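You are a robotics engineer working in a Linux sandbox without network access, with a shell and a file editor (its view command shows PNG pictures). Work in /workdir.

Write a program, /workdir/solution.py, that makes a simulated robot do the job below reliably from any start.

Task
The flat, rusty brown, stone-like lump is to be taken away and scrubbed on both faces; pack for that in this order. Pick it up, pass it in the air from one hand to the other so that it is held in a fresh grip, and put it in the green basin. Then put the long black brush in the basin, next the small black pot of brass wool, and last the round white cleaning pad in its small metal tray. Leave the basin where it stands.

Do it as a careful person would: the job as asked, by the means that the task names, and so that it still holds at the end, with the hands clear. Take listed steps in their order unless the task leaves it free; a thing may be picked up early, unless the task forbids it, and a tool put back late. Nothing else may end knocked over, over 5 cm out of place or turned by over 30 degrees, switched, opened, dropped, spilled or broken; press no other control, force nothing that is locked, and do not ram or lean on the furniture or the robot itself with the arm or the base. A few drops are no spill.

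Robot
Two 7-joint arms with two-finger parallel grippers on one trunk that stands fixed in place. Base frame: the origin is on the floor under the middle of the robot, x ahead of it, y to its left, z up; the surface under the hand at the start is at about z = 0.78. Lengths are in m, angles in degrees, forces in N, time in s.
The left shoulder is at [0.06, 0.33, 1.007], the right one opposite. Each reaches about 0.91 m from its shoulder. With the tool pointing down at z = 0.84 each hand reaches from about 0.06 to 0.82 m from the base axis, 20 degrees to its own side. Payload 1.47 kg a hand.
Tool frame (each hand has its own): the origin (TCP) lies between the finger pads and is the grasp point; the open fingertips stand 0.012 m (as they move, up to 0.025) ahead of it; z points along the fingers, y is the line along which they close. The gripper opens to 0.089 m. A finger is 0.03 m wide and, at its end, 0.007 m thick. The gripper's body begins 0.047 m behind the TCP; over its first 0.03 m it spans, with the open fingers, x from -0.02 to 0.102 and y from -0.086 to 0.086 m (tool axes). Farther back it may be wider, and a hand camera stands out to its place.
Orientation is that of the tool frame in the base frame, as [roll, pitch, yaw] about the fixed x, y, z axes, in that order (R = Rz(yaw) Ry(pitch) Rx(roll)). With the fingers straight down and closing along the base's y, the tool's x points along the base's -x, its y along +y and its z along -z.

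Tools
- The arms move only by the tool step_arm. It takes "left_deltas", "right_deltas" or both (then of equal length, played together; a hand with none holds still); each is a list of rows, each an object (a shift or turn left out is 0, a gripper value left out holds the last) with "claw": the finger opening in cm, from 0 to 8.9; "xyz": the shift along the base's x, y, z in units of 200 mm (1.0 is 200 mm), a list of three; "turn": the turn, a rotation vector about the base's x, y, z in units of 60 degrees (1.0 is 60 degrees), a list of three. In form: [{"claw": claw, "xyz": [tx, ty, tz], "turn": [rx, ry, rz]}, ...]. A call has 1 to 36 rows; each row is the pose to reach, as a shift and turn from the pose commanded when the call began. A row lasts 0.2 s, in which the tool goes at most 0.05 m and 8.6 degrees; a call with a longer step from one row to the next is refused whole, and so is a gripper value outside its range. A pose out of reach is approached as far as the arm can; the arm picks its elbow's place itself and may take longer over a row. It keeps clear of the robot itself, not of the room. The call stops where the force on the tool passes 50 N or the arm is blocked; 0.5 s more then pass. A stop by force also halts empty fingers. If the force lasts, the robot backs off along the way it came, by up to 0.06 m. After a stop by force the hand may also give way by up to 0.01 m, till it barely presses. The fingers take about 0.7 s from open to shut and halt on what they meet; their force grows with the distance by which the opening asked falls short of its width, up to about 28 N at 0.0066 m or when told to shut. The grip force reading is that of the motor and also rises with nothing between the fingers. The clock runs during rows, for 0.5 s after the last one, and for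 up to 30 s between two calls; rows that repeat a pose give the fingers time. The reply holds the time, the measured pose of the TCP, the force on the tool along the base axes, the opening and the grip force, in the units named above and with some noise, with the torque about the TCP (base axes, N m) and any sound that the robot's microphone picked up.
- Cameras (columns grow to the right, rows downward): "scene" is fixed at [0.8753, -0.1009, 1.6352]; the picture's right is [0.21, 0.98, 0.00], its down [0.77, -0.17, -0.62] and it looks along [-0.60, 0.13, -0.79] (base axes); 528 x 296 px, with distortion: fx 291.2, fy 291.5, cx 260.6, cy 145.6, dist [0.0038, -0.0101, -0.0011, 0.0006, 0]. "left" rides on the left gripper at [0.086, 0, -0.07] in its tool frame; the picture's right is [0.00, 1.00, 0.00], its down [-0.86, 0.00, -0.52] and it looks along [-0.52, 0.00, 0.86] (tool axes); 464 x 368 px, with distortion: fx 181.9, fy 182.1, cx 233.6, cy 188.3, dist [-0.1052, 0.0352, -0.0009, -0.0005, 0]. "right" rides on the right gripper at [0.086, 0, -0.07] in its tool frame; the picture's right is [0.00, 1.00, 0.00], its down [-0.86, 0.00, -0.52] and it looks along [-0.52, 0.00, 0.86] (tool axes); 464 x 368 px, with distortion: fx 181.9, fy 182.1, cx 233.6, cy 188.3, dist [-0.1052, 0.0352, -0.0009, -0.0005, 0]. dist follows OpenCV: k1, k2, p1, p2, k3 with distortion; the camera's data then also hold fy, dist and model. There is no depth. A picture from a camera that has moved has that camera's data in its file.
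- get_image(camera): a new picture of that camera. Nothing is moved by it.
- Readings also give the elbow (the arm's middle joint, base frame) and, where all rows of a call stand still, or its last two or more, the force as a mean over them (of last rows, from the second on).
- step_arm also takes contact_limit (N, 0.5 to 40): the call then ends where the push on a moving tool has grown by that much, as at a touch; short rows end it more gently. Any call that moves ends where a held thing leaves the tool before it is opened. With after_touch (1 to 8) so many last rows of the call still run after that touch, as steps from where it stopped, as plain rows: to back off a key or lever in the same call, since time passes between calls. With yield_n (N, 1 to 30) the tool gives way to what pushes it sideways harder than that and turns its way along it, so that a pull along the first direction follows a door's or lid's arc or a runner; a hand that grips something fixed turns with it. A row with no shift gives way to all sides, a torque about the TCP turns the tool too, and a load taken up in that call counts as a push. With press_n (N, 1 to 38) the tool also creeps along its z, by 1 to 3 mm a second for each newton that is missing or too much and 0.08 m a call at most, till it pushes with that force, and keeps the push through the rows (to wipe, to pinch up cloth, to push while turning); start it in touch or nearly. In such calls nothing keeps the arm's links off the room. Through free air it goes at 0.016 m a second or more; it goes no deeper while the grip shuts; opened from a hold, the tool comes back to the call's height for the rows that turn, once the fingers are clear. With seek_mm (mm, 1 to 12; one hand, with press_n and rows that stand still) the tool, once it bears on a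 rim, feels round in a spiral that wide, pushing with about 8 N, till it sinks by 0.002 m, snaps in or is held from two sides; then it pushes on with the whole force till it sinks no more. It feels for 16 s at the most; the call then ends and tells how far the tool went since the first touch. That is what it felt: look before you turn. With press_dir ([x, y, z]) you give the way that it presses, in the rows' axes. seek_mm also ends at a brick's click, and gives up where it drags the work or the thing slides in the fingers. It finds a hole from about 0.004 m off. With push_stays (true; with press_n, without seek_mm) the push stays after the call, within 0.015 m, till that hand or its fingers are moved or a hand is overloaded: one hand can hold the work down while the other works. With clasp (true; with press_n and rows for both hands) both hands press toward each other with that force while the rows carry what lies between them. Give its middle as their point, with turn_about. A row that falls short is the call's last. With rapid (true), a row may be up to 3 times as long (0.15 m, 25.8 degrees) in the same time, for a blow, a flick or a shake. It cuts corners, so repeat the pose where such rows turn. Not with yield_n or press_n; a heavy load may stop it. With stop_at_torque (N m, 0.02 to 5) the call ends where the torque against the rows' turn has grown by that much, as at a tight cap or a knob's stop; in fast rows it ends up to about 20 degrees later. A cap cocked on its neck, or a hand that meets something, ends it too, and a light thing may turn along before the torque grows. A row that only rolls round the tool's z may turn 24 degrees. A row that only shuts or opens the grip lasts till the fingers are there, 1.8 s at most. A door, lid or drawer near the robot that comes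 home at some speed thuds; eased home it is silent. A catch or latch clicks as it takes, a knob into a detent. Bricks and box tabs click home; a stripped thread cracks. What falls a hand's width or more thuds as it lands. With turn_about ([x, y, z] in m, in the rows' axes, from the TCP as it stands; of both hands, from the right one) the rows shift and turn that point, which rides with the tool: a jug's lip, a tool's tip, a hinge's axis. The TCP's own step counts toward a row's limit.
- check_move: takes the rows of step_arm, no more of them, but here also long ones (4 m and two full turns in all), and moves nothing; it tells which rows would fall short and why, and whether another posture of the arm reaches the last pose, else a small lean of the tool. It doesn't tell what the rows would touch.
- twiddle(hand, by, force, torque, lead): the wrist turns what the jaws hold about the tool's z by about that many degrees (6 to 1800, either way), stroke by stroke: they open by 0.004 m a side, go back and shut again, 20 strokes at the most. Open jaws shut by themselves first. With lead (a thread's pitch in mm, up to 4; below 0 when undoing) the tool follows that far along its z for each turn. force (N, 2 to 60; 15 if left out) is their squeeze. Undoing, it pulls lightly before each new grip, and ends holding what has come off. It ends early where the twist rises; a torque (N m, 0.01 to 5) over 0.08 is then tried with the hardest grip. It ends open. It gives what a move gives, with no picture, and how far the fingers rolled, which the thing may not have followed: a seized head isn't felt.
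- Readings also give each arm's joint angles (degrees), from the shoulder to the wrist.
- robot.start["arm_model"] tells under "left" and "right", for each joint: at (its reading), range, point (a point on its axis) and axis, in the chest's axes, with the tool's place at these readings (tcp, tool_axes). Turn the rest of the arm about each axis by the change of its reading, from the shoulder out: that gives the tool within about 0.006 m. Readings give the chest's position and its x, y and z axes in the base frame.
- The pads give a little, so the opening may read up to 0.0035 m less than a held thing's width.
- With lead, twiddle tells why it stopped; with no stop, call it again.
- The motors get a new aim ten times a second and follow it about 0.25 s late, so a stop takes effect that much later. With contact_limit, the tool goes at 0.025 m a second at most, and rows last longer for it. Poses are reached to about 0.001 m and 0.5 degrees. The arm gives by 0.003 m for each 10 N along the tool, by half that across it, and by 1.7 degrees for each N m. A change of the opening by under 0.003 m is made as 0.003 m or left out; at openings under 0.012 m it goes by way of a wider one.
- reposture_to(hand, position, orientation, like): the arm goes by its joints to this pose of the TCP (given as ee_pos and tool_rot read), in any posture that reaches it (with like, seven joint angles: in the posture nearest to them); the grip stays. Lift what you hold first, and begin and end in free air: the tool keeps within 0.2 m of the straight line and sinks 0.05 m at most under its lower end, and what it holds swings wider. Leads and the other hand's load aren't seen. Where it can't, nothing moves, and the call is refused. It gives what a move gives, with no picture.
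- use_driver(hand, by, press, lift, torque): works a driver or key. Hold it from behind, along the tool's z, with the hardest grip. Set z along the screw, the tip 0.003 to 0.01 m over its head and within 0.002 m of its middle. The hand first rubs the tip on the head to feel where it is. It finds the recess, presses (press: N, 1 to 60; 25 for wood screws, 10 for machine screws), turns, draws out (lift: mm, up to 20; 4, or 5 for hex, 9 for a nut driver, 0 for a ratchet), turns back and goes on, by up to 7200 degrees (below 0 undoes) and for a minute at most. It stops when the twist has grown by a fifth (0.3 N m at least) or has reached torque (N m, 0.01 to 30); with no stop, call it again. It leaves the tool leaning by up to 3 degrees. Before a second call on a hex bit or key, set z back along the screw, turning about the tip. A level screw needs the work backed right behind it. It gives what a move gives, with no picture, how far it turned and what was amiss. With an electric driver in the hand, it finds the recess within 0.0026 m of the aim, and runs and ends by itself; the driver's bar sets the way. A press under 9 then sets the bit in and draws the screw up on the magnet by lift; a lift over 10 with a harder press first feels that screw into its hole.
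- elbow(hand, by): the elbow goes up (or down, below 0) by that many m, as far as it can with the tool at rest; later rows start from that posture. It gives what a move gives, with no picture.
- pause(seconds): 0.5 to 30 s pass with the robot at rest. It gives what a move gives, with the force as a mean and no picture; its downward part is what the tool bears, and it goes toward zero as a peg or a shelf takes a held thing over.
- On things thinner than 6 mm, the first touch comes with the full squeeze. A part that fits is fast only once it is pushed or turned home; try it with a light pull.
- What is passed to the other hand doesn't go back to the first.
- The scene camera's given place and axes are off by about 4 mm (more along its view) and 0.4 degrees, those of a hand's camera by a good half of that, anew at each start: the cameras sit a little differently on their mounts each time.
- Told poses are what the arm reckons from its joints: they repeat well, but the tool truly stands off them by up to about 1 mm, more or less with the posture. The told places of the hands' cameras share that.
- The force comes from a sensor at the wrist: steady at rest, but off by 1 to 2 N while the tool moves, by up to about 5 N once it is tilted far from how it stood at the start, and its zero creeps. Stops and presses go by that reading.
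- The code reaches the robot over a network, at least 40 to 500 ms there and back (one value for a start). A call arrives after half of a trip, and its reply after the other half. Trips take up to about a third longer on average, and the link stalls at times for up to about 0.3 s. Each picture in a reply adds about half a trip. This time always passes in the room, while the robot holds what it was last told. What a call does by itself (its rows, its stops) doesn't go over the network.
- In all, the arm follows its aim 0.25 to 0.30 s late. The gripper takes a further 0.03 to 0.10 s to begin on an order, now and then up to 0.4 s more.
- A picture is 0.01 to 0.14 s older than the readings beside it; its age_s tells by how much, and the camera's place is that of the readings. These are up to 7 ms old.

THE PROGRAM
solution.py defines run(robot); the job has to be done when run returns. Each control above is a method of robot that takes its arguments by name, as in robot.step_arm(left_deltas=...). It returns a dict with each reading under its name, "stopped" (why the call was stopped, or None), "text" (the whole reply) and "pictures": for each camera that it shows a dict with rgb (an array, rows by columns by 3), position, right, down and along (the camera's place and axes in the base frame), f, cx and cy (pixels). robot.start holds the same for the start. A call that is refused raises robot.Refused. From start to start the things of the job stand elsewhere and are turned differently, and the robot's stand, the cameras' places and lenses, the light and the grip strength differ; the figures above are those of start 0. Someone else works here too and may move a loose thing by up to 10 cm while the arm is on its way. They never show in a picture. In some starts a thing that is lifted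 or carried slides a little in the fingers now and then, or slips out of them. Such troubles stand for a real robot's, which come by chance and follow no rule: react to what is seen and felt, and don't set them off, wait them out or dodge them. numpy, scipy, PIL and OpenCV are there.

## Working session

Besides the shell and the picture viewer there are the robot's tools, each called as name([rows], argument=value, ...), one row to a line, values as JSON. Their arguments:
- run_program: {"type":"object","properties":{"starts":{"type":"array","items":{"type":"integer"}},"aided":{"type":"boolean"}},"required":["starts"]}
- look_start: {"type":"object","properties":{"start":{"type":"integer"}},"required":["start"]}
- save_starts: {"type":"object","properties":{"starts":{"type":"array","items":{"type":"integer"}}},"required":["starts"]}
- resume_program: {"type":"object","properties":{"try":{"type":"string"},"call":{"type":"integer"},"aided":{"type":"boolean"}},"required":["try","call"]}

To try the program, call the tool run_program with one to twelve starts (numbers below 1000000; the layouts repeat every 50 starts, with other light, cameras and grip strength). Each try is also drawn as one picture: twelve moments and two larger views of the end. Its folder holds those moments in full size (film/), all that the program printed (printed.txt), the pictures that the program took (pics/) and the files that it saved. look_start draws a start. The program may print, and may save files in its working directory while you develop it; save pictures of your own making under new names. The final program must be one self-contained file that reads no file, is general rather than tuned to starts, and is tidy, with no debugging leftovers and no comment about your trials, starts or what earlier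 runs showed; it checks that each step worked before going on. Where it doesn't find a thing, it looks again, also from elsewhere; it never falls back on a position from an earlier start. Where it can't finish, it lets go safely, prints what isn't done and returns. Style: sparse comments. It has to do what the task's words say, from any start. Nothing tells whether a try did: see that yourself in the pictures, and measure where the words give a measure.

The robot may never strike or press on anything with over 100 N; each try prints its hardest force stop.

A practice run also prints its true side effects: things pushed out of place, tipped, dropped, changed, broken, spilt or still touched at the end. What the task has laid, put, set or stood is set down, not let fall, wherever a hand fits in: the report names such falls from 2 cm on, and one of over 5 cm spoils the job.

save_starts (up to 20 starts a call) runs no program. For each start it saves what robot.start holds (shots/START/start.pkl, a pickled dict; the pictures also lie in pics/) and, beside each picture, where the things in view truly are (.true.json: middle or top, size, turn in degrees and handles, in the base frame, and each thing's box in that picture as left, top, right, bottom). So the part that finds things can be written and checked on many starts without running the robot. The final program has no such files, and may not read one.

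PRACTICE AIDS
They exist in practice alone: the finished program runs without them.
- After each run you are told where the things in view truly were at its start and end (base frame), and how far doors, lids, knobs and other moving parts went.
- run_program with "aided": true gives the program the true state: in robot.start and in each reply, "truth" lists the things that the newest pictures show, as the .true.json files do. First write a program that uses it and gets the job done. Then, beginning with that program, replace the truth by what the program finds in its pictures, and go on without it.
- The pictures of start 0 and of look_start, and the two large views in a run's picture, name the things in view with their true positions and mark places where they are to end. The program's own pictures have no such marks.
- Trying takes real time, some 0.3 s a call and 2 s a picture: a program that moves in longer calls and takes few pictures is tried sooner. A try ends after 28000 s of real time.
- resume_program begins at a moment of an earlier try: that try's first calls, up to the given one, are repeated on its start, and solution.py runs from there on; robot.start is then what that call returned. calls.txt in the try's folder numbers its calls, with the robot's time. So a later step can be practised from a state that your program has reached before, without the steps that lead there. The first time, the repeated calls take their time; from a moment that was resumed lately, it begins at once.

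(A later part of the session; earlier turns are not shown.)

```bash
cd /workdir/dev; cat p4_job.py
```

```text
# ---------------------------------------------------------------- the job

@dataclass
class Grip:
    hand: Hand
    find: Find
    hold: Hold
    lean: float
    pose: np.ndarray
    out: np.ndarray
    aside: np.ndarray = None

    @property
    def entry(self):
        """Where the last stretch of the way down begins."""
        return shifted(self.pose, self.out + ENTRY)

    @property
    def hover(self):
        return self.hand.within_reach(raised(backed(shifted(self.pose, self.out), 0.1), SAFE_HEIGHT))

    def likeness(self, other):
        """1 where the fingertips come down on the same spots, 2 where hand and lean are the same as well."""
        turn = abs(wrap(2 * (self.hold.yaw - other.hold.yaw))) / 2
        same_spots = np.linalg.norm(self.hold.xy - other.hold.xy) < 0.01 and turn < 25
        return same_spots * (1 + (self.hand is other.hand and abs(self.lean - other.lean) < 10))


@dataclass
class Place:
    xy: np.ndarray
    pose: np.ndarray
    room: float


class Job:
    VIEWPOINTS = [0.66, 0.06], [0.42, -0.2], [0.8, 0.15], [0.5, 0.1], [0.65, -0.22], [0.35, 0.3]
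    LEANS = 0, -8, 8, -15, 15, -20, -25, *range(20, 61, 5)

    def __init__(self, robot):
        self.robot, self.reading = robot, robot.start
        self.left, self.right = Hand(self, "left"), Hand(self, "right")
        self.scene_tint, self.scene_offset = View(robot.start["pictures"]["scene"]).tint, np.zeros(3)
        self.basin = self.basin_in_scene = None
        self.contents = np.zeros(self.floor([0, 0]).xy.shape[:2], bool)
        self.passed = False
        self.missed = []
        self.to_do = [Lump(), Brush(), Pot(), Pad()]

    def work(self):
        self.unfold_arms()
        self.locate_basin()
        while self.to_do:
            self.pack(self.to_do[0])
            self.to_do.pop(0)
        self.left.park()
        self.right.park()

    def pack(self, thing):
        self.missed, last_seen, before = [], None, self.contents
        for _ in range(12):
            hand = last_seen is not None and self.pick(thing, self.sightings_near(thing, last_seen))
            if not hand and thing.fell_at is not None and self.passed:
                self.study_basin(self.use(self.left))
                if self.basin_gained(thing, before):
                    return
            hand = hand or self.pick(thing, self.sightings(thing))
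            if not hand:
                raise Failure(f"the {thing.name} could not be " + ("picked up" if self.missed else "found in reach"))
            try:
                last_seen = self.deliver(hand)
                if level_at(last_seen, self.basin) == FLOOR:
                    if self.basin_gained(thing, before):
                        return
                    thing.fell_at = last_seen
            except Dropped as slip:
                print(f"{slip}; fetching it again")
                last_seen = thing.fell_at = slip.where
                for hand in (self.right, self.left):
                    hand.rise()
                    hand.open_to(OPEN)
                stood = self.basin
                if isinstance(thing, Lump) and (self.passed or self.follow_basin()):
                    self.restore_basin(self.use(self.left), stood)
            except Stuck as trouble:
                print(f"{trouble}; starting afresh on the {thing.name}")
                self.clear_up()
                self.unfold_arms()
                last_seen, thing.fell_at = None, self.basin
        raise Failure(f"the {thing.name} would not stay in the hand")

    def deliver(self, hand):
        """Takes the load as far as this grip allows, and returns where it was left."""
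        load = hand.load
        if not load.thing.bears(load.lean):
            return self.slide_clear(hand)
        if load.aside is not None:
            hand.move(shifted(hand.pose, load.aside + 0.0015 * UP), touch=load.thing.touch)
        hand.rise()
        if isinstance(load.thing, Lump) and hand is self.right:
            return self.put_in_basin(self.left) if self.pass_over(load.thing) else self.put_back(hand)
        if abs(load.lean) > 30 or abs(load.lean) > 15 and self.plan_in_basin(hand).room < 0.003:
            return self.bring_nearer(hand)
        return self.put_in_basin(hand)

    def unfold_arms(self):
        self.right.unfold()
        self.left.unfold()

    def clear_up(self):
        """Sets down what is still held and takes the hands away."""
        for hand in (self.left, self.right):
            try:
                if hand.load:
                    self.put_back(hand)
                else:
                    hand.open_to(hand.width + RELEASE)
                hand.park()
            except (Failure, self.robot.Refused) as failure:
                print(f"While clearing up, {failure}.")

    def use(self, hand):
        (self.right if hand is self.left else self.left).park()
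        return hand

    # -- looking

    def floor(self, basin):
        return Grid(basin, 0.13, 0.002)

    def scene(self):
        picture = self.robot.get_image(camera="scene")["pictures"]["scene"]
        return View(picture, self.scene_offset, self.scene_tint, basin=self.basin)

    def survey(self, xy, hand=None):
        """A view from high up, with the camera looking down on this place."""
        hand = self.use(hand or (self.left if xy[1] > -0.05 else self.right))
        yaw = hand.facing(np.asarray(xy))
        pose = make_pose([*xy, TABLE + 0.34], yaw, 22 * heading(yaw))
        hand.travel(shifted(pose, -axes_of(pose) @ CAMERA))
        if not hand.load:
            hand.open_to(OPEN)
        return hand.beyond_load(hand.look_down())

    def locate_basin(self):
        for xy in (None, [0.4, 0.12], [0.45, -0.15]):
            find = find_basin(self.survey(xy) if xy else self.scene(), np.array([0.45, 0.0]), 0.35)
            if find.score > 0.3:
                self.basin = self.basin_in_scene = find.xy
                self.study_basin(self.use(self.left))
                if not xy and np.linalg.norm(self.basin - find.xy) < 0.045:
                    self.scene_offset[:2] = self.basin - find.xy
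                    self.basin_in_scene = self.basin
                return
        raise Failure("the green basin is not in sight")

    def follow_basin(self):
        """Whether the scene camera shows that the basin has been moved; if so, its new place is taken."""
        find = find_basin(self.scene(), self.basin, 0.2)
        moved = find.score > 0.3 and np.linalg.norm(find.xy - [self.basin, self.basin_in_scene], axis=1).min() > 0.015
        if moved:
            self.basin = self.basin_in_scene = find.xy
        return moved

    def study_basin(self, hand, yaw=None):
        """Looks into the basin from above, for its place and for what lies in it."""
        yaw = hand.facing(self.basin) if yaw is None else yaw
        lean = hand.load.lean * heading(yaw) if hand.load else (0, 0)
        height = max(TABLE + 0.24, hand.safe_height())
        for _ in range(3):
            hand.travel(make_pose([*(self.basin - 0.02 * heading(yaw)), height], yaw, lean))
            view, former = hand.look_down(), self.basin
            if hand.load:
                hand.load.thing.review(hand.load, view, hand.pose)
            view = hand.beyond_load(view)
            find = find_basin(view, former, 0.13)
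            if find.score > 0.3:
                self.basin = find.xy
            else:
                self.follow_basin()
            if np.linalg.norm(self.basin - former) < 0.03:
                floor = self.floor(self.basin)
                taken, seen = mapped(view, floor, not_basin(view))
                self.contents = np.where(seen, taken, self.contents) & (floor.radii(0.13) < 0.115)
                return
        raise Failure("the green basin could not be made out")

    def basin_gained(self, thing, before):
        """Whether enough of the basin's floor has come to be covered for the thing to lie there."""
        added = self.contents & ~ndimage.binary_dilation(before, iterations=2)
        return added.sum() * self.floor(self.basin).cell ** 2 > 0.3 * thing.area

    def sightings_near(self, thing, xy):
        """Likely places round this one, seen from above it and then from beyond the basin's rim."""
        for viewpoint in (xy, self.basin + 0.29 * heading(bearing(xy - self.basin))):
            view = self.survey(viewpoint)
            for least, half in ((thing.sure, 0.2), (0.3, 0.12)):
                yield from ((find, view) for find in thing.search(view, xy, half, least))

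    def sightings(self, thing):
        """Places where the thing may be, likeliest first, from one viewpoint after the other."""
        viewpoints = (None, *self.VIEWPOINTS) if thing.plain_from_afar else (*self.VIEWPOINTS, None)
        for least in (thing.sure, 0.3):
            for xy in viewpoints:
                view = self.survey(xy) if xy else self.scene()
                yield from ((find, view) for find in thing.search(view, np.array([0.58, -0.05]), 0.45, least))

    def recognise(self, thing, view, near, half, least):
        finds = thing.search(view, near, half, least)
        return max(finds, key=lambda find: find.score - 2 * np.linalg.norm(find.xy - near), default=None)

    # -- picking

    def hands_for(self, thing):
        if not isinstance(thing, Lump):
            return [(self.left, 0.0), (self.right, 0.25)]
        return [(self.left, 0.0), (self.right, 4.0)] if self.passed else [(self.right, 0.0)]

    def grip_at(self, thing, hand, find, hold, lean):
        """The grip with the fingertips low beside the thing, leaning about the line along which they close."""
        facing = hand.facing(find.xy)
        pose = make_pose([0, 0, 0], facing + wrap(hold.yaw - facing), lean * heading(hold.yaw))
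        tip = tip_reach(thing.width)
        anchor = placed(np.array([-0.015 * np.clip(lean / 45, -1, 1), 0, tip]), pose)
        lowest = placed(box([-0.015, 0.015], [0], [tip]), pose)[:, 2].min()
        height = level_at(find.xy, self.basin) + thing.tip_height(find)
        pose = shifted(pose, [*(hold.xy - anchor[:2]), height - lowest])
        return Grip(hand, find, hold, lean, pose, hand.way_out(pose, thing.opening))

    def plan_grip(self, thing, find, view, present=None):
        """The grip that is within reach, keeps clear of the basin and leaves the fingers most room."""
        level = level_at(find.xy, self.basin)
        grid = Grid(find.xy, 0.16, 0.002)
        body, roughly = thing.body(find, level), thing.body(find, level, 0.004)
        taken, seen = clutter(view.without([roughly]), grid)
        ground, wired = Ground(grid, taken & seen), Ground(grid, wires(view, grid, roughly))
        shape, tips = gripper_points(thing.opening), np.vstack([tip_points(thing.opening), tip_points(thing.width)])
        options = []
        for hand, hand_cost in self.hands_for(thing):
            for hold in thing.holds(find):
                twist = abs(wrap(hold.yaw - hand.facing(find.xy)))
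                cost = hand_cost + hold.cost + twist / 900 + 2 * ramp(twist, 95, 165)
                if present:
                    cost += 0.15 * ramp(abs(wrap(hold.yaw - present.hold.yaw)), 0, 20)
                    cost += 0.5 * (hand is not present.hand)
                for lean in self.LEANS:
                    dragging = 0 if thing.bears(lean) else 1.5 if level == TABLE else 6
                    options.append((cost + 0.4 * (lean != 0) + abs(lean) / 30 + dragging, hand, hold, lean))
        best, least = None, 4.0 if level == FLOOR and self.passed else 12.0
        for cost, *choice in sorted(options, key=lambda option: option[0]):
            if cost >= least:
                break
            grip = self.grip_at(thing, choice[0], find, *choice[1:])
            if not grip.hand.reaches(grip.pose):
                continue
            points = placed(shape, grip.pose)
            cost += 1.5 * ramp(ground.clearance(points), 0.008, -0.012)
            way_in = points + np.multiply.outer(np.linspace(0, 1, 4), grip.out + ENTRY)[:, None]
            cost += 12 * ramp(basin_gap(way_in, self.basin, level == FLOOR).min(), 0.005, -0.015)
            cost += 20 * np.linalg.norm(grip.out) + 200 * abs(grip.out @ axes_of(grip.pose)[:, 1])
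            cost += 3 * ramp(np.linalg.norm(points[:, :2] - grip.hand.shoulder[:2], axis=1).min(), 0.11, 0.07)
            cost += 4 * ramp(grip.hand.forearm_room(grip.pose), 0.02, -0.02)
            cost += 2 * ramp(wired.clearance(placed(tips, grip.pose)), 0.002, 0) if present else 0
            cost += sum((0, 0.7, 0.9)[grip.likeness(miss)] for miss in self.missed)
            if cost < least:
                best, least = grip, cost
        if best and level == TABLE and wired.clearance(body) < 0.005:
            best.aside = self.plan_escape(best, thing, ground, wired)
        return best

    def plan_escape(self, grip, thing, ground, wired):
        """The shift that draws a thing out from under a wire before it is lifted."""
        body, tips = thing.body(grip.find, TABLE), placed(tip_points(thing.width), grip.pose)

        def wish(shift):
            on_the_way = wired.clearance(tips + np.outer(np.linspace(0.1, 1, 10), shift)[:, None]).min()
            return 3 * ramp(wired.clearance(body + shift), 0.012, -0.002) + ramp(on_the_way, 0.002, -0.002)

        return self.plan_slide(grip.hand, grip.pose, body, thing.width, ground, (0.01, 0.02, 0.03), wish)

    def plan_slide(self, hand, pose, body, width, ground, lengths, wish):
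        """The shift along the bench that best fits the wish and keeps the hand and its load clear of the rest."""
        shape = np.vstack([body, placed(gripper_points(min(OPEN, width + RELEASE)), pose)])

        def cost(shift):
            points = shape + np.multiply.outer([0.5, 1.0], shift)[:, None]
            return (4 * ramp(ground.clearance(points).min(), 0.01, -0.03) + wish(shift) + 8 * np.linalg.norm(shift)
                    + 10 * ramp(basin_gap(points, self.basin, False).min(), 0.01, -0.02)
                    + 10 * (not hand.reaches(shifted(pose, shift))))

        return min(at_height(np.vstack([circle(length) for length in lengths]), 0), key=cost)

    def pick(self, thing, sightings):
        """Tries one sighting after the other; returns the hand that has the thing."""
        for find, view in sightings:
            grip = self.look_closely(thing, self.plan_grip(thing, find, view))
            while grip:
                if self.close_on(thing, grip):
                    return grip.hand
                self.missed.append(grip)
                if len(self.missed) > 15:
                    raise Failure(f"the {thing.name} could not be picked up")
                grip = self.look_closely(thing, grip)
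                if not grip:
                    return self.pick(thing, chain(self.sightings_near(thing, self.missed[-1].find.xy), sightings))
        return None

    def look_closely(self, thing, grip):
        """Hovers over a grip, and plans it anew until the picture from there bears it out."""
        for _ in range(4):
            if not grip:
                break
            hand, former = self.use(grip.hand), grip.find
            hand.travel(grip.hover)
            view = hand.look_down()
            find = self.recognise(thing, view, former.xy, 0.14, thing.sure)
            grip = find and self.plan_grip(thing, find, view, grip)
            if grip and grip.hand is hand and np.linalg.norm(find.xy - former.xy) < 0.03:
                break
        return grip

    def close_on(self, thing, grip):
        hand = self.use(grip.hand)
        hand.rise()
        hand.open_to(thing.opening)
        hand.go(grip.hover)
        if not hand.move(grip.entry, touch=5):
            return False
        find = self.recognise(thing, hand.look_down(), grip.find.xy, 0.04, 0.3)
        hold = find and min((h for h in thing.holds(find) if h.cost == grip.hold.cost), key=grip.hold.distance,
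                            default=None)
        if not hold or grip.hold.distance(hold) > 0.009:
            return False
        pose = self.grip_at(thing, hand, find, hold, grip.lean).pose
        pose[5] = grip.pose[5] + wrap(pose[5] - grip.pose[5])
        hand.go(shifted(pose, 0.75 * (grip.out + ENTRY)))
        hand.move(pose, touch=4)
        if hand.pose[2] < pose[2] + 0.003:
            down = hand.pose
            if hold.nudge is not None:
                hand.move(shifted(down, [*hold.nudge, 0]))
            if thing.fits(hand.squeeze()):
                level = level_at(find.xy, self.basin)
                body = in_tool(thing.body(find, level), down)
                hand.load = Load(thing, hand.width, body, find, level, down, grip.aside)
                return True
        hand.open_to(thing.opening)
        return False

    # -- passing the lump

    def taking_pose(self, lump, centre, axes, giver):
        """The pose with a finger on either face of the lump, from the side away from the giver's camera."""
        normal = axes[:, 2] * np.sign(-axes[:, 2] @ axes_of(giver)[:, 2])
        across = axes_of(giver)[:, 0]
        along = across - (across @ normal) * normal
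        along /= np.linalg.norm(along)
        point = centre + (0.008 - tip_reach(lump.height)) * along
        return pose_of(point, np.column_stack([np.cross(normal, along), normal, along]))

    def lift_over_rim(self, goal):
        """How far the lump has to go up for the hand that takes it to come in clear of the basin's rim."""
        points = np.vstack([placed(gripper_points(0.046), backed(goal, way)) for way in np.linspace(0, 0.14, 8)])
        over = np.linalg.norm(points[:, :2] - self.basin, axis=1) < RIM_RADIUS + 0.01
        room = points[over, 2].min(initial=np.inf) - RIM_TOP
        return UP * (0.025 - room if room < 0.008 else 0)

    def pass_over(self, lump):
        """The right hand offers the lump by its edges, and the left takes it by its faces."""
        giver, taker = self.right, self.left
        load = giver.load
        centre, axes = lump.frame(load.find, load.level)
        centre, axes = in_tool(centre, load.pose), axes_of(load.pose).T @ axes
        meeting = np.maximum(self.basin + [-0.02, -0.32], [0.3, -0.28])
        giver.travel(make_pose([*meeting, TABLE + 0.17], PASSING, (load.lean - 15) * heading(PASSING)))
        frame = self.take_over(lump, (placed(centre, giver.pose), axes_of(giver.pose) @ axes))
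        if not frame:
            taker.park()
            return False
        body = in_tool(lump.corners(*frame), taker.pose)
        spare = self.laying_pose(body, meeting + 0.03 * heading(PASSING), TABLE)
        taker.load = Load(lump, taker.width, body, load.find, TABLE, spare, by_faces=True)
        giver.open_to(OPEN)
        giver.go(backed(giver.pose, 0.06))
        taker.check_load()
        self.passed = True
        giver.park()
        return True

    def take_over(self, lump, frame):
        """Closes the left hand on the lump. Returns how the lump sits, or None if it hangs too crookedly."""
        giver, taker = self.right, self.left
        goal = self.taking_pose(lump, *frame, giver.pose)
        taker.open_to(0.046)
        taker.travel(make_pose(backed(goal, 0.16)[:3] + 0.04 * UP, goal[5]))
        taker.go(backed(goal, 0.16))
        for _ in range(4):
            taker.go(backed(goal, 0.075))
            giver.check_load()
            views = [giver.look(), taker.look(finger_hulls(giver.pose, giver.width, 0.001))]
            *frame, agreement = lump.fit_held(views, *frame, axes_of(giver.pose))
            goal = self.taking_pose(lump, *frame, giver.pose)
            toward_fingertips = axes_of(goal)[:, 2] @ axes_of(giver.pose)[:, 2]
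            if agreement < 0.7 or toward_fingertips > 0.2 or axes_of(goal)[2, 2] > 0.3:
                break
            lift = self.lift_over_rim(goal)
            if lift.any():
                giver.go(shifted(giver.pose, lift))
                frame[0], goal = frame[0] + lift, shifted(goal, lift)
                continue
            taker.go(backed(goal, 0.07))
            giver.check_load()
            if taker.move(goal, touch=3) and 0.02 < taker.squeeze() < 0.029:
                return frame
            taker.open_to(0.046)
        giver.check_load()
        taker.go(backed(taker.pose, 0.06))
        return None

    def laying_pose(self, body, xy, level):
        """The pose that rests the low edge of the lump, held by its faces, so that it comes to lie at xy."""
        pose = make_pose([0, 0, 0], PASSING + 90, 48 * heading(PASSING))
        points = placed(body, pose)
        foot = points[points[:, 2].argmin()]
        middle, way = points.mean(axis=0) - foot, heading(PASSING)
        aside = middle[:2] - (middle[:2] @ way) * way
        return shifted(pose, at_height(xy + 0.85 * np.hypot(middle[:2] @ way, middle[2]) * way - aside, level) - foot)

    # -- putting down

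    def plan_place(self, hand, ground, places, wish, margin):
        """The place and pose that best fit the wish and leave the load and the hand this margin all round."""
        load, level = hand.load, level_at(places.mean(axis=0), self.basin)
        inner = (load.body + load.body.mean(axis=0)) / 2
        shape = np.vstack([load.body, inner, gripper_points(min(OPEN, load.width + RELEASE))])
        facing = hand.facing(places.mean(axis=0))
        best, least = None, np.inf
        for yaw in facing + np.arange(-150, 151, 10):
            turn = yaw - load.pose[5]
            pose = make_pose([0, 0, 0], yaw, spin(turn) @ load.pose[3:5])
            body, tips = placed(load.body, pose), placed(finger_points(load.width), pose)
            shift = at_height(places - body[:, :2].mean(axis=0), level - min(body[:, 2].min(), tips[:, 2].min()))
            points = placed(shape, pose) + shift[:, None]
            gap = basin_gap(points, self.basin, level == FLOOR).min(axis=-1)
            room = np.minimum(ground.clearance(points), gap)
            cost = 12 * ramp(room, margin, -0.03) + 12 * ramp(gap, 0, -0.03) + wish(load.find.angle + turn)
            cost += 2 * ramp(abs(yaw - facing), 100, 165)
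            wrist = shift - WRIST * axes_of(pose)[:, 2] - hand.shoulder
            cost += 3 * ramp(np.linalg.norm(wrist[:, :2], axis=1), 0.22, 0.1)
            for k in np.argsort(cost):
                if cost[k] >= least:
                    break
                there = shifted(pose, shift[k])
                total = cost[k] + 6 * ramp(hand.forearm_room(there), 0.045, 0) if hand.reaches(there) else np.inf
                if total < least:
                    best, least = Place(places[k], there, room[k]), total
        if not best:
            raise Failure(f"there is no place for the {load.thing.name} within reach")
        return best

    def plan_in_basin(self, hand):
        """The spots keep room for what is still to come, so the last thing may go anywhere."""
        thing = hand.load.thing
        if hand.load.by_faces:
            return Place(self.basin + thing.spot, self.laying_pose(hand.load.body, self.basin + thing.spot, FLOOR), 1)
        places = Grid([0, 0], 0.076, 0.004).xy.reshape(-1, 2)
        places = self.basin + places[np.linalg.norm(places, axis=1) < 0.077]
        cost = np.linalg.norm(places - self.basin - thing.spot, axis=1) / (0.04 if self.to_do[1:] else 0.2)

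        def wish(angle):
            return cost if thing.spot_angle is None else cost + abs(wrap(2 * (angle - thing.spot_angle))) / 60

        return self.plan_place(hand, BasinFloor(self.floor(self.basin), self.contents), places, wish, 0.009)

    def set_down(self, hand, pose, leeway):
        """Lowers the load till it touches and lets go, unless it touches higher up than the leeway allows."""
        touch, way = hand.load.thing.touch, hand.load.way_down(pose)
        hand.travel(raised(way[0], hand.safe_height()))
        way = [shifted(way[0], 0.045 * UP), *way[:-1], shifted(pose, -0.012 * UP)]
        touched = not all(hand.move(stage, touch if stage is way[-1] else touch + 1) for stage in way)
        if touched and hand.pose[2] < pose[2] + leeway:
            hand.let_go()
        hand.rise()
        return hand.load is None

    def put_in_basin(self, hand):
        """Carries the load low and straight to its place; looks into the basin again if it finds no rest there."""
        stood = None
        for leeway in (0.018, 0.025, 0.04, 0.04):
            place = self.plan_in_basin(hand)
            hand.travel(raised(place.pose, hand.safe_height()))
            if not self.follow_basin():
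                stood = self.basin if stood is None else stood
                if self.set_down(hand, place.pose, leeway):
                    self.restore_basin(hand, stood)
                    return place.xy
            if not hand.load.by_faces:
                self.study_basin(hand, place.pose[5])
        raise Failure(f"the {hand.load.thing.name} could not be set down in the basin")

    def restore_basin(self, hand, stood):
        """Looks into the basin, and draws it back by its wall if it has been pushed from where it stood."""
        self.study_basin(hand)
        for _ in range(3):
            back = stood - self.basin
            if np.linalg.norm(back) < 0.012:
                return
            print(f"the basin was pushed {100 * np.linalg.norm(back):.1f} cm aside; drawing it back")
            way, facing = heading(bearing(back)), hand.facing(self.basin)
            start = make_pose([*(self.basin + 0.095 * way), FLOOR + 0.065],
                              facing + np.clip(wrap(bearing(-back) - facing), -150, 150))
            slack = basin_gap(placed(tip_points(0.02), start), self.basin, True).min()
            hand.open_to(0.02)
            hand.travel(raised(start, SAFE_HEIGHT))
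            if hand.move(start, touch=5):
                hand.move(shifted(start, [*(back + slack * way), 0]), touch=25)
                self.basin = self.basin + hand.pose[:2] - start[:2] - slack * way
                hand.go(shifted(hand.pose, [*(-0.015 * way), 0]))
            self.study_basin(hand)

    def put_back(self, hand):
        load = hand.load
        if not self.set_down(hand, shifted(load.pose, hand.way_out(load.pose, OPEN)), 0.12):
            raise Failure(f"the {load.thing.name} could not be put back")
        return load.find.xy

    def bring_nearer(self, hand):
        """Lays a thing that only a steeply leaning hand could reach on a free part of the bench."""
        for k, middle in enumerate(([0.42, -0.22], [0.42, -0.22], [0.62, -0.05])):
            grid = Grid(middle, 0.32, 0.002)
            taken, seen = clutter(self.survey(middle, hand) if k else self.scene(), grid)
            places = Grid(middle, 0.14, 0.01).xy.reshape(-1, 2)
            place = self.plan_place(hand, Ground(grid, taken | ~seen), places,
                                    lambda _: 5 * np.linalg.norm(places - middle, axis=1), 0.02)
            if place.room > 0.003 and self.set_down(hand, place.pose, 0.012):
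                return place.xy
        raise Failure(f"there is no free place to take the {hand.load.thing.name} in a better grip")

    def slide_clear(self, hand):
        """Draws the lump, which a steeply leaning hand can't carry, along the bench away from the basin."""
        load, start = hand.load, hand.pose
        grid = Grid(load.find.xy, 0.25, 0.002)
        taken, seen = clutter(self.scene().without([placed(load.body * 1.2, start), *arm_hulls(start)]), grid)
        shift = self.plan_slide(hand, start, placed(load.body, start), load.width, Ground(grid, taken & seen),
                                (0.05, 0.075, 0.1),
                                lambda by: 3 * ramp(np.linalg.norm(load.find.xy + by[:2] - self.basin), 0.27, 0.18))
        hand.move(shifted(start, shift), touch=20)
        where = load.find.xy + hand.pose[:2] - start[:2]
        hand.let_go()
        hand.rise()
        return where


def run(robot):
    job = Job(robot)
    try:
        job.work()
        print("All four things are in the basin.")
    except (Failure, robot.Refused) as failure:
        print(f"Stopped: {failure}. Left undone: {', '.join(thing.name for thing in job.to_do) or 'nothing'}.")
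        job.clear_up()
```

```bash
cd /workdir/dev; cat p2_vision.py
```

```text
# ---------------------------------------------------------------- the things

@dataclass
class Find:
    """Where a thing lies. Roll is its turn about its own length; 180 is upside down."""
    score: float
    xy: np.ndarray
    angle: float = 0.0
    roll: float = 0.0

    @property
    def axes(self):
        return about(UP, self.angle) @ about([1, 0, 0], self.roll)


@dataclass
class Hold:
    """A way to grip from above. The nudge, made just before closing, turns a straight side flush with a finger."""
    xy: np.ndarray
    yaw: float
    cost: float = 0.0
    nudge: np.ndarray = None

    def distance(self, other):
        """How far a finger would have to move from one to the other, roughly."""
        return np.hypot(np.linalg.norm(self.xy - other.xy), wrap(self.yaw - other.yaw) / 1000)


def greenness(red):
    return ramp(red, -0.2, -0.5)


def rustiness(view):
    """How well each pixel fits the lump's colour; the basin throws green light on what lies in it."""
    _, red, blue = view.smooth_tones()
    rust = ramp(red, 0.05, 0.13) * ramp(red, 0.6, 0.45) * ramp(blue, -0.3, -0.2)
    return np.where(view.in_basin, ramp(red, -0.35, -0.15), rust).astype(np.float32)


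def not_basin(view):
    return np.where(view.in_basin, 1 - greenness(view.smooth_tones()[1]), 0.5).astype(np.float32)


def find_basin(view, near, half):
    """The middle of the green rim; the score is the share of the rim that is seen."""
    radius, band = RIM_RADIUS, 0.012
    grid = Grid(near, half + radius + band, 0.002)
    _, red, _, seen = view.colours(at_height(grid.xy, RIM_TOP - 0.004))
    green = (greenness(red) - 0.5) * seen
    score = grid.mean(green, radius, radius - band) - grid.mean(green, radius + band, radius)
    score[np.abs(grid.xy - near).max(axis=-1) > half] = 0
    index = np.unravel_index(score.argmax(), score.shape)
    return Find(float(score[index]), grid.xy[index])


def mapped(view, grid, mask):
    """The cells that show in the masked pixels, and the cells that are in sight."""
    points = at_height(grid.xy, TABLE + 0.01)
    taken = view.sample(mask.astype(np.float32), points) > 0.5
    return ndimage.binary_opening(taken, np.ones((2, 2))), view.sample(view.clear, points) > 0.99


def clutter(view, grid):
    """The cells where something other than bare bench or basin shows, and the cells that are in sight."""
    bright, red, blue = view.smooth_tones()
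    off_colour = np.hypot(red, 0.7 * blue)
    plain = (off_colour < 0.04) & (view.clear > 0) & ~view.in_basin
    level = np.median(bright[plain]) if plain.any() else np.median(bright)
    thin = cv2.morphologyEx(bright, cv2.MORPH_BLACKHAT, np.ones((11, 11), np.uint8)) > 0.3
    bare = (off_colour < 0.07) & (blue - red < 0.06) & (bright > level - 0.6) & ~thin
    bare |= view.in_basin & (greenness(red) > 0.5)
    return mapped(view, grid, ~bare)


def wires(view, grid, body):
    """The cells where something thin and bright shows on the bench, and where it goes on over this body."""
    glint = cv2.morphologyEx(view.smooth_tones()[0], cv2.MORPH_TOPHAT, np.ones((5, 5), np.uint8)) > 0.06
    labels, _ = ndimage.label(glint & ~view.in_basin & (view.clear > 0), np.ones((3, 3)))
    lengths = np.bincount(labels.ravel(), ~view.cover(body).ravel())
    return view.sample(np.float32((labels > 0) & (lengths[labels] >= 8)), at_height(grid.xy, TABLE + 0.022)) > 0.4


class Ground:
    """The room that is left between the things on the bench or in the basin."""

    def __init__(self, grid, taken):
        self.grid = grid
        self.room = np.ones(taken.shape)
        if taken.any():
            self.room = (ndimage.distance_transform_edt(~taken) - ndimage.distance_transform_edt(taken)) * grid.cell

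    def clearance(self, points):
        low = points[..., 2] < TABLE + 0.036
        return np.where(low, self.grid.read(self.room, points[..., :2]), 1).min(axis=-1)


class BasinFloor(Ground):
    """A thing had better graze the thin brush than be wedged between the bulky ones."""

    def __init__(self, grid, taken):
        super().__init__(grid, taken)
        bulky = Ground(grid, ndimage.binary_opening(taken, grid.radii(0.014) < 0.0145))
        self.room = np.minimum(bulky.room, self.room + 0.005)


class Thing:
    """Sizes are in m; spot is the place meant for it in the basin, tips the height of the fingertips in a grip."""

    touch, sure, headroom = 4.0, 0.6, 0.0
    spot_angle = None
    plain_from_afar, fell_at = True, None

    def bears(self, lean):
        """Whether a hand that leans so far can carry it."""
        return True

    def may_have_tumbled(self, xy):
        return self.fell_at is not None and np.linalg.norm(xy - self.fell_at) < 0.22

    def fits(self, width):
        """Whether jaws that stand this far apart have it between them."""
        return self.widths[0] < width < self.widths[1]

    def search(self, view, near, half, least):
        """The finds that score this much at least, the best first. Only what has fallen is sought in the basin."""
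        finds = [find for find in self.find(view, near, half)
                 if find.score > least and find.xy[0] > BENCH_EDGE and np.abs(find.xy - near).max() < half + 0.02
                 and (self.fell_at is not None or view.level(find.xy) == TABLE)]
        return sorted(finds, key=lambda find: -find.score)

    def footprint(self, find, grown=0.0):
        return find.xy + circle(self.radius + grown)

    def body(self, find, level, grown=0.0):
        return prism(self.footprint(find, grown), level, level + self.height)

    def holds(self, find):
        return [Hold(find.xy, yaw) for yaw in range(-180, 180, 10)]

    def tip_height(self, find):
        return self.tips

    def review(self, load, view, pose):
        """Corrects the load by a picture of it in the hand, where that matters."""


class Lump(Thing):
    name = "rusty lump"
    height, width, opening = 0.024, 0.081, OPEN
    touch = 13.0  # more than its weight, so that a jolt in the fingers doesn't pass for a touch
    widths = 0.076, 0.0865
    area, headroom = 0.0047, 0.03
    spot = 0.05 * heading(PASSING)
    OUTLINE = np.array([(-40.4, -19.4), (-44.5, 7), (-20.2, 34.6), (25.1, 29.7),
                        (44.5, -3.7), (33, -25.5), (20.6, -38.7)]) / 1000
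    WIDEST = 0.0065
    CORNERS = np.vstack([at_height(OUTLINE * 0.87, 0.012), at_height(OUTLINE, WIDEST),
                         at_height(OUTLINE * 0.65, -0.012)])
    # Where jaws hold it in balance: the bearing of a straight side, the shift along that side, and a cost.
    SIDES = (139.3, 0.003, 0.0), (28.5, -0.007, 1.2)

    def bears(self, lean):
        return -16 <= lean <= 9

    def frame(self, find, level):
        return at_height(find.xy, level + self.height / 2), find.axes

    def corners(self, centre, axes):
        return self.CORNERS @ axes.T + centre

    def footprint(self, find, grown=0.0):
        outline = self.OUTLINE * (1 + grown / 0.037) * [1, -1 if find.roll else 1]
        edges = np.linspace(outline, np.roll(outline, -1, axis=0), 4, endpoint=False).reshape(-1, 2)
        return find.xy + edges @ spin(find.angle).T

    def holds(self, find):
        centre, axes = self.frame(find, TABLE)
        options = []
        for side, shift, cost in self.SIDES:
            span = self.OUTLINE @ heading(side)
            middle = heading(side) * (span.max() + span.min()) / 2 + heading(side - 90) * shift
            normal = (axes @ np.r_[heading(side), 0])[:2]
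            options += [Hold((centre + axes @ np.r_[middle, 0])[:2], bearing(normal) + turn, cost, -0.004 * normal)
                        for turn in (-90, 90)]
        return options

    def tip_height(self, find):
        return 0.0005 if find.roll else 0.004

    def find(self, view, near, half):
        grid = Grid(near, half + 0.06, 0.003)
        rust = view.sample(rustiness(view) * view.clear, at_height(grid.xy, TABLE + 0.018))
        score = grid.mean(rust, 0.036) - grid.mean(rust, 0.065, 0.052)
        peaks = grid.peaks(score, 0.06, 0.3, most=3)
        return [self.fit_lying(view, grid.xy[index]) for _, index in peaks]

    def fit_lying(self, view, xy):
        match = Silhouettes([view.toward(xy)], rustiness)

        def corners(x, roll):
            return self.corners(*self.frame(Find(0, xy + x[:2] / 1000, x[2], roll), view.level(xy)))

        def refine(x, roll):
            fit = optimize.minimize(lambda y: -match.within(corners(y, roll)), x, method="Nelder-Mead",
                                    options={"initial_simplex": x + np.vstack([np.zeros(3), np.diag([2, 2, 5])]),
                                             "xatol": 0.1, "fatol": 1})
            return fit.fun, fit.x, roll

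        guesses = [(np.array([0.0, 0.0, angle]), roll) for angle in range(0, 360, 30) for roll in (0, 180)]
        _, x, roll = min((refine(*guess) for guess in guesses), key=lambda fit: fit[0])
        return Find(match.agreement(corners(x, roll)), xy + x[:2] / 1000, x[2], roll)

    def fit_held(self, views, centre, axes, tool):
        """Corrects its place in a hand with these axes, where it can slide and swing between the pads."""
        match = Silhouettes(views, rustiness)
        spread = np.array([10, 1.5, 6, 2, 25, 2.0])
        area = match.area_of(self.corners(centre, axes))

        def frame(x):
            return centre + tool @ x[:3] / 1000, Rotation.from_rotvec(tool @ x[3:], degrees=True).as_matrix() @ axes

        def misfit(x):
            return 0.002 * np.sum((x / spread) ** 2) - match.within(self.corners(*frame(x))) / area

        fits = [optimize.minimize(misfit, [0, 0, 0, 0, swing, 0], method="Powell", options={"xtol": 0.01})
                for swing in (0, -30, 30)]
        best = frame(min(fits, key=lambda fit: fit.fun).x)
        return *best, match.agreement(self.corners(*best))


class Silhouettes:
    """Compares the outline of a convex body with the pixels of some views that have its colour."""

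    def __init__(self, views, likeness):
        self.views = views
        self.masks = [likeness(view) for view in views]
        self.sums = [np.cumsum((2 * mask - 1) * view.clear, axis=1) for mask, view in zip(self.masks, views)]

    def within(self, points):
        """Fitting pixels less other ones inside the outline, summed along its edge by Green's theorem."""
        total = 0.0
        for view, sums in zip(self.views, self.sums):
            hull = cv2.convexHull(view.project(points).astype(np.float32))[:, 0]
            sides = np.roll(hull, -1, axis=0) - hull
            edge = hull[:, None] + sides[:, None] * np.linspace(0.025, 0.975, 20, dtype=np.float32)[:, None]
            values = cv2.remap(sums, edge[..., 0] - 0.5, edge[..., 1], cv2.INTER_LINEAR, None, cv2.BORDER_REPLICATE)
            total += float(values.mean(axis=1) @ sides[:, 1])
        return total

    def area_of(self, points):
        return max(1.0, sum(float(view.clear[view.cover(points)].sum()) for view in self.views))

    def agreement(self, points):
        around = points + 0.3 * (points - points.mean(axis=0))
        shared = union = 0.0
        for view, mask in zip(self.views, self.masks):
            inside, near = view.cover(points), view.cover(around)
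            shared += (mask * view.clear)[inside].sum()
            union += view.clear[inside].sum() + (mask * view.clear)[near & ~inside].sum()
        return float(shared / max(union, 1.0))


class Brush(Thing):
    name = "black brush"
    height, width, opening, tips = 0.018, 0.012, 0.02, 0.0008
    sure, plain_from_afar = 0.52, False
    area, headroom = 0.0015, 0.06
    spot, spot_angle = np.array([-0.055, 0.0]), 89.0
    LENGTH, HEAD, TO_TUFTS = 0.15, 0.036, 0.117
    # For each roll: the handle's width and height, and how far aside of it the bristles stand.
    LYING = {0: (0.012, 0.006, 0.0), 90: (0.006, 0.012, -0.009), -90: (0.006, 0.012, 0.009), 180: (0.012, 0.012, None)}
    # Places along it with their costs. The flat handle gives little hold, so the pads best take in some bristles.
    GRIPS = ((0.036, 0.0), (0.032, 0.4), (0.05, 0.5), (0.063, 0.8), (-0.03, 1.0), (-0.042, 1.1), (0.018, 1.2),
             (-0.018, 1.3), (-0.054, 1.5), (0.0, 1.8))

    def footprint(self, find, grown=0.0):
        along = np.linspace(-self.LENGTH / 2 - grown, self.LENGTH / 2 + grown, 16)
        return find.xy + box(along, [-0.006 - grown, 0.006 + grown], [0])[:, :2] @ spin(find.angle).T

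    def holds(self, find):
        """The longer end points toward the hand's camera where the wrist allows."""
        return [Hold(find.xy + offset * heading(find.angle), find.angle + 180 * (offset > 0) + turn, cost + turn / 200)
                for offset, cost in self.GRIPS if offset < 0.02 or abs(find.roll) != 90 for turn in (0, 180)]

    def fits(self, width):
        return 0.0045 < width < 0.0072 or 0.0095 < width < 0.016

    def review(self, load, view, pose):
        """Notes how far its tail has swung down between the pads, from its outline against the basin."""
        width, top, _ = self.LYING[load.find.roll]
        if (load.find.xy - load.pose[:2]) @ heading(load.pose[5]) < 0.01:
            return
        handle = box([-self.LENGTH / 2, self.LENGTH / 2], [-width / 2, width / 2], [0, top])
        handle = in_tool(handle @ about(UP, load.pose[5]).T + at_height(load.find.xy, load.level), load.pose)
        pivot = np.array([0, 0, tip_reach(width)])
        match = Silhouettes([view], not_basin)
        area = match.area_of(placed(handle, pose))

        def fit(swing):
            return match.within(placed((handle - pivot) @ about([0, 1, 0], swing) + pivot, pose)) / area - swing / 2000

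        swing = max(range(0, 91, 5), key=fit)
        load.swing = swing if swing > 30 else 0

    def find(self, view, near, half):
        """Searches for the straight black handle, then for the end that bears the bristles."""
        grid = Grid(near, half + 0.08, 0.002)
        bright, _, _, seen = view.colours(at_height(grid.xy, TABLE + 0.006))
        around = cv2.morphologyEx(bright, cv2.MORPH_CLOSE, (grid.radii(0.014) < 0.0145).astype(np.uint8))
        dark = (ramp(around - bright, 0.1, 0.4) * seen).astype(np.float32)
        angles, cells, scores = np.arange(0, 180, 5), Grid([0, 0], 0.08, grid.cell).xy, []
        bare = (self.LENGTH - self.HEAD) / 2
        for angle in angles:
            along, across = np.abs(np.moveaxis(cells @ spin(angle), -1, 0))
            bar = (along < bare) & (across < 0.005)
            border = (along < bare) & (abs(across - 0.012) < 0.003)
            ends = (abs(along - bare - 0.012) < 0.007) & (across < 0.008)
            kernel = bar / bar.sum() - 0.5 * border / border.sum() - 0.5 * ends / ends.sum()
            scores.append(cv2.filter2D(dark, -1, kernel.astype(np.float32)))
        best = np.argmax(scores, axis=0)
        peaks = grid.peaks(np.max(scores, axis=0), 0.04, 0.25, most=16)
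        return [self.fit(view, grid.xy[index], angles[best[index]]) for _, index in peaks]

    def strip(self, view, origin, angle, along, across, height):
        """Colours at these distances along (rows) and across (columns) a line."""
        points = origin + box(along, across, [0])[:, :2].reshape(len(along), -1, 2) @ spin(angle).T
        return view.visible_colours(at_height(points, view.level(origin) + height))

    def fit(self, view, middle, angle):
        def misfit(x, width, top):
            bright = self.strip(view, middle + x[0] * across, angle + x[1], np.linspace(-0.045, 0.045, 24),
                                np.outer([-1, 1], width / 2 + np.array([0.002, -0.002])).ravel(), top)[0]
            return -np.tanh(2 * (bright[:, ::2] - bright[:, 1::2]).filled(0.1)).mean()

        across, finds = heading(angle + 90) / 1000, []
        for roll in self.LYING if self.may_have_tumbled(middle) else [0]:
            shift, turn = optimize.minimize(misfit, [0, 0], self.LYING[roll][:2], "Nelder-Mead",
                                            options={"initial_simplex": [[0, 0], [2, 0], [0, 2]], "xatol": 0.1}).x
            finds += [self.rate(view, middle + shift * across, angle + turn + end, roll) for end in (0, 180)]
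        return max(finds, key=lambda find: find.score)

    def end(self, view, middle, angle, roll):
        """Where the dark handle begins on a line, and how sharply."""
        width, top, _ = self.LYING[roll]
        along = np.arange(-0.11 if roll else -0.09, -0.025, 0.001)
        core = self.strip(view, middle, angle, along, [-width / 4, 0, width / 4], top)[0].mean(axis=1)
        drop = ((core[:-8] + core[2:-6] - core[6:-2] - core[8:]) / 2).filled(0)
        return middle + along[drop.argmax() + 4] * heading(angle), ramp(drop.max(), 0.05, 0.25)

    def tail(self, view, middle, angle, roll):
        """Where the tail end is, and how surely. Where it doesn't show, it is reckoned from the head."""
        tail, sharp = self.end(view, middle, angle, roll)
        if not roll:
            along = np.arange(0, 0.09, 0.001)
            core = self.strip(view, middle, angle, along, [-0.003, 0, 0.003], 0.006)[0].mean(axis=1)
            tufts = np.ma.filled(core > core[:20].mean() + 0.3, False)
            shade = np.ma.masked_where(np.cumsum(tufts) > 0, core - 5 * along).argmin()
            reckoned = middle + (along[shade] - self.TO_TUFTS) * heading(angle)
            in_sight = self.strip(view, reckoned, angle, [-0.012], [0], 0.006)[0].count()
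            return (tail, sharp) if in_sight or sharp > 0.9 else (reckoned, 0.7 * tufts.any())
        head, sharp_head = self.end(view, middle, angle + 180, roll)
        whole = min(sharp, sharp_head) * ramp(abs(np.linalg.norm(head - tail) - self.LENGTH), 0.02, 0.01)
        if roll == 180 or whole > 0.7:
            return tail, whole
        return head - self.LENGTH * heading(angle), 0.7 * sharp_head

    def rate(self, view, middle, angle, roll):
        """How well the picture fits a brush that lies along this line, with its head toward this angle."""
        width, top, aside = self.LYING[roll]
        across = np.linspace(-0.013, 0.013, 27)
        tail, sharp = self.tail(view, middle, angle, roll)
        find = Find(0.0, tail + self.LENGTH / 2 * heading(angle), angle, roll)
        bright, red, blue = self.strip(view, tail, angle, np.linspace(0.006, 0.102, 17), across, top)
        head, cream, _ = self.strip(view, tail, angle, np.linspace(0.121, 0.147, 14), across + (aside or 0), 0.013)
        if min(bright[:, 6:21].count(), head[:, 6:21].count()) < 70:
            return find
        black = bright[:, 10:17].min(axis=1)
        flank = np.ma.array([bright[:, :4].max(axis=1), bright[:, -4:].max(axis=1)]).mean(axis=0)
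        dark = ramp((flank[:, None] - bright) / np.maximum(flank - black, 0.2)[:, None], 0.35, 0.65)
        excess, centre = dark.sum(axis=1) / 1000 - width, (dark * across).sum(axis=1) / np.maximum(dark.sum(axis=1), 1)
        bend = np.ma.median(np.abs(centre - np.ma.median(centre)))
        marks = [sharp, ramp(excess, -0.004, -0.0012).mean() ** 2, ramp(excess, 0.009, 0.005).mean(),
                 ramp(np.ma.median(flank - black), 0.15, 0.4), ramp((blue - red)[:, 11:16].mean(), 0.02, 0.1)]
        tufts = np.abs(head[:, 7:20] - (head[:, 3:16] + head[:, 11:24]) / 2).mean(axis=1)
        warmth, pallor = cream[:, 9:18].mean(axis=1), head[:, 9:18].mean(axis=1) - np.ma.median(black)
        warmer = warmth - np.ma.median(cream[:, [0, 1, 2, -3, -2, -1]], axis=1)
        bristly = (ramp(warmer, 0.0, 0.012).filled(1) * ramp(warmth, 0.09, 0.06) * ramp(pallor, 0.1, 0.3)).mean()
        bristly = ramp(bristly, 0.2, 0.8) * ramp(np.ma.median(tufts), 0.015, 0.045)
        marks.append(0.7 if aside is None else 0.45 + 0.55 * bristly)
        score = np.prod([np.ma.filled(mark, 0.5) for mark in marks])
        # On the bench it has to be told from cables, in the basin only from shadows.
        if view.level(middle) == TABLE:
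            score *= ramp(bend, 0.0016, 0.0007)
        else:
            score = score ** 0.4 * (ramp(red, -0.6, -0.35) * ramp(blue - red, 0.03, 0.1))[:, 12:15].mean()
        find.score = float(np.ma.filled(score, 0))
        return find


class Disc(Thing):
    """A round thing, found by the colour of its face."""

    @property
    def area(self):
        return np.pi * self.radius ** 2

    def find(self, view, near, half):
        grid = Grid(near, half + 0.045, max(0.001, half / 200))
        bright, red, blue, seen = view.colours(at_height(grid.xy, view.level(near) + self.face))
        score = self.likeness(grid, bright, red, blue, seen)
        places = [grid.xy[index] for _, index in grid.peaks(score, 0.04, 0.2, most=6)]
        finds = [Find(float(self.rate(view, xy)), xy) for xy in places]
        if self.fell_at is not None:
            finds += [find for find in self.overturned(grid, red, blue, seen) if self.may_have_tumbled(find.xy)]
        return finds

    def overturned(self, grid, red, blue, seen):
        """Upside down, it is a colourless disc."""
        grey = ramp(blue - red, 0.04, 0.09) * ramp(blue - red, 0.4, 0.3) * seen
        edge = grid.mean(grey, self.radius - 0.001, self.radius - 0.005)
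        edge -= grid.mean(grey, self.radius + 0.007, self.radius + 0.003)
        score = edge * grid.mean(grey, self.radius - 0.005) ** 2
        return [Find(0.9 * share, grid.xy[index], roll=180) for share, index in grid.peaks(score, 0.04, 0.3)]

    def rings(self, view, xy, radii, height):
        points = xy + np.multiply.outer(radii, circle(1, 32))
        return view.visible_colours(at_height(points, view.level(xy) + height))


class Pot(Disc):
    name = "pot of brass wool"
    radius, height, width, opening, tips = 0.034, 0.03, 0.0675, 0.086, 0.013
    widths = 0.062, 0.072
    spot = np.array([0.0, 0.047])
    face = 0.024

    def brass(self, red, blue):
        return ramp(blue, -0.12, -0.28) * ramp(red, 0.28, 0.21) * ramp(red, -0.1, 0.0)

    def likeness(self, grid, bright, red, blue, seen):
        brass = self.brass(red, blue) * seen
        return grid.mean(brass, 0.027) - grid.mean(brass, 0.038, 0.027)

    def rate(self, view, xy):
        wool, red, blue = self.rings(view, xy, np.linspace(0.004, 0.022, 10), self.face)
        rim = self.rings(view, xy, np.linspace(0.029, 0.034, 6), self.height)[0].min(axis=0)
        if min(wool.count() / wool.size, rim.count() / rim.size) < 0.5:
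            return 0.0
        outside = self.rings(view, xy, [0.033], self.height)
        darker = ramp(wool.mean() - rim, 0.0, 0.2) * (1 - self.brass(*outside[1:])[0])
        return self.brass(red, blue).mean() * darker.mean() ** 2


class Pad(Disc):
    name = "cleaning pad"
    radius, height, width, opening, tips = 0.028, 0.013, 0.0555, 0.07, 0.001
    widths = 0.05, 0.06
    spot = np.array([0.066, 0.014])
    face = 0.013

    def whiteness(self, red, blue):
        """White is a little bluer than the bench, also in the basin's green light."""
        return ramp(blue - red, 0.03, 0.06) * ramp(blue - red, 0.22, 0.16) * ramp(red, -0.25, -0.15)

    def likeness(self, grid, bright, red, blue, seen):
        around = cv2.morphologyEx(bright, cv2.MORPH_OPEN, np.ones((round(0.06 / grid.cell),) * 2, np.uint8))
        white = self.whiteness(red, blue) * ramp(bright - around, 0.1, 0.25) * seen
        plain = grid.mean(bright ** 2, 0.022) - grid.mean(bright, 0.022) ** 2
        return grid.mean(white, 0.026) - grid.mean(white, 0.034, 0.026) - np.sqrt(np.abs(plain))

    def rate(self, view, xy):
        face, red, blue = self.rings(view, xy, np.linspace(0.002, 0.019, 10), self.face)
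        edge = self.rings(view, xy, np.arange(0.02, 0.039, 0.001), self.face)[0]
        step = (edge[:-6] - edge[6:]).max(axis=0)
        if min(face.count() / face.size, step.count() / step.size) < 0.5:
            return 0.0
        edged = ramp(step, 0.04, 0.12).mean()
        return self.whiteness(red, blue).mean() * ramp(face.std(), 0.17, 0.06) * edged ** 2
```

```bash
cd /workdir/dev; cat t_arm.py; cat proof.py; cat ev.sh; ls /workdir; ls /workdir/tries 2>/dev/null | tail -30
```

```text
import re,glob,ast,pickle,sys,numpy as np
from kin import Arm
import prog as P
s=pickle.load(open('/workdir/shots/0/start.pkl','rb')); A={'l':Arm(s,'left'),'r':Arm(s,'right')}
def model(h,pose,basin,slope=0.3):
    sh=np.array([0.06,0.33*(1 if h=='l' else -1),1.007]); al=P.axes_of(pose)[:,2]; foot=pose[:3]-0.247*al
    a=sh-foot; a-=a@al*al; w=foot+0.076*a/np.linalg.norm(a)
    fa=w+np.outer(np.linspace(0,0.25,11),[*P.heading(P.bearing(sh-w)),slope])
    return np.linalg.norm(fa[:,None]-P.at_height(basin+P.circle(0.158,72),P.RIM_TOP),axis=-1).min(),w
rows=[]
for f in sorted(sum([glob.glob(f'/workdir/runs/{p}_start*/log.txt') for p in sys.argv[1:]],[])):
    basin=None
    for l in open(f):
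        m=re.match(r'  basin (\[.*?\])',l)
        if m: basin=np.array(ast.literal_eval(m.group(1)))
        m=re.match(r'  \[(\d+) \d+s\] ([lr]) (\[.*?\]) (\[.*?\]).* q (\[.*?\])',l)
        if m and basin is not None:
            h=m.group(2); q=np.array(ast.literal_eval(m.group(5))); p,R,J,ax=A[h].fk(q)
            rim=P.at_height(basin+P.circle(0.158,72),P.RIM_TOP)
            fa=J[5]+np.outer(np.linspace(0,0.25,11),ax[4]*np.sign(ax[4]@(J[3]-J[5])))
            d=np.linalg.norm(fa[:,None]-rim,axis=-1).min(); de=np.linalg.norm(J[3]-rim,axis=1).min()
            mo,w=model(h,P.pose_of(p,R),basin)
            rows.append((round(d,3),round(de,3),round(mo,3),round(np.linalg.norm(w-J[5]),3),f.split('/')[-2],m.group(1),h,m.group(3),m.group(4)))
rows.sort()
seen=set()
for r in rows:
    if (r[4],r[8]) in seen: continue
    seen.add((r[4],r[8])); print(*r)
    if len(seen)>21: break
print('elbow'); [print(*r) for r in sorted(rows,key=lambda r:r[1])[:4]]
import sys,glob,os,json,numpy as np
from PIL import Image, ImageDraw
# per try: the left camera at the hand-over, then each look into the basin
rows=[]
for d in sorted(glob.glob(f'/workdir/runs/{sys.argv[1]}_start*')):
    P=sorted(glob.glob(d+'/pics/*.json')); ims=[]; hand=None
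    for p in P:
        if 'scene' in p or '/000_' in p: continue
        j=json.load(open(p)); pos,al=np.array(j['position']),np.array(j['along'])
        if 'left' in p and al[2]>-0.75 and pos[1]<0.1 and abs(pos[0]-0.33)<0.15 and not ims[1:]: hand=p
        elif abs(pos[2]-1.09)<0.02 and abs(pos[0]-0.4)<0.09 and 0<pos[1]<0.27 and al[2]>-0.9: ims.append(p)
    rows.append((d[-4:],[hand]+ims[-4:]))
S=118; n=(len(rows)+1)//2; o=Image.new('RGB',(2*5*S+10,n*S))
for k,(name,ps) in enumerate(rows):
    for c,p in enumerate(ps):
        if not p: continue
        im=Image.open(p[:-4]+'png').convert('RGB').crop((130,70,340,280) if c==0 else (150,25,320,195)).resize((S,S),Image.LANCZOS)
        o.paste(im,((k//n)*(5*S+10)+c*S,(k%n)*S))
    ImageDraw.Draw(o).text(((k//n)*(5*S+10)+2,(k%n)*S+2),name,fill='yellow')
o.save('/workdir/view/a.png')
#!/bin/bash
for d in /workdir/runs/$1_start*; do echo "== $(basename $d) $(tail -1 $d/log.txt)"; grep -E "MOVED|LEANT|SLID|slipped|Stopped|Error|^(BRING|SLIDE|PUT_BACK|CLEAR)" $d/log.txt | cut -c1-210; done
dev
pics
runs
shots
solution.py
start0
view
```

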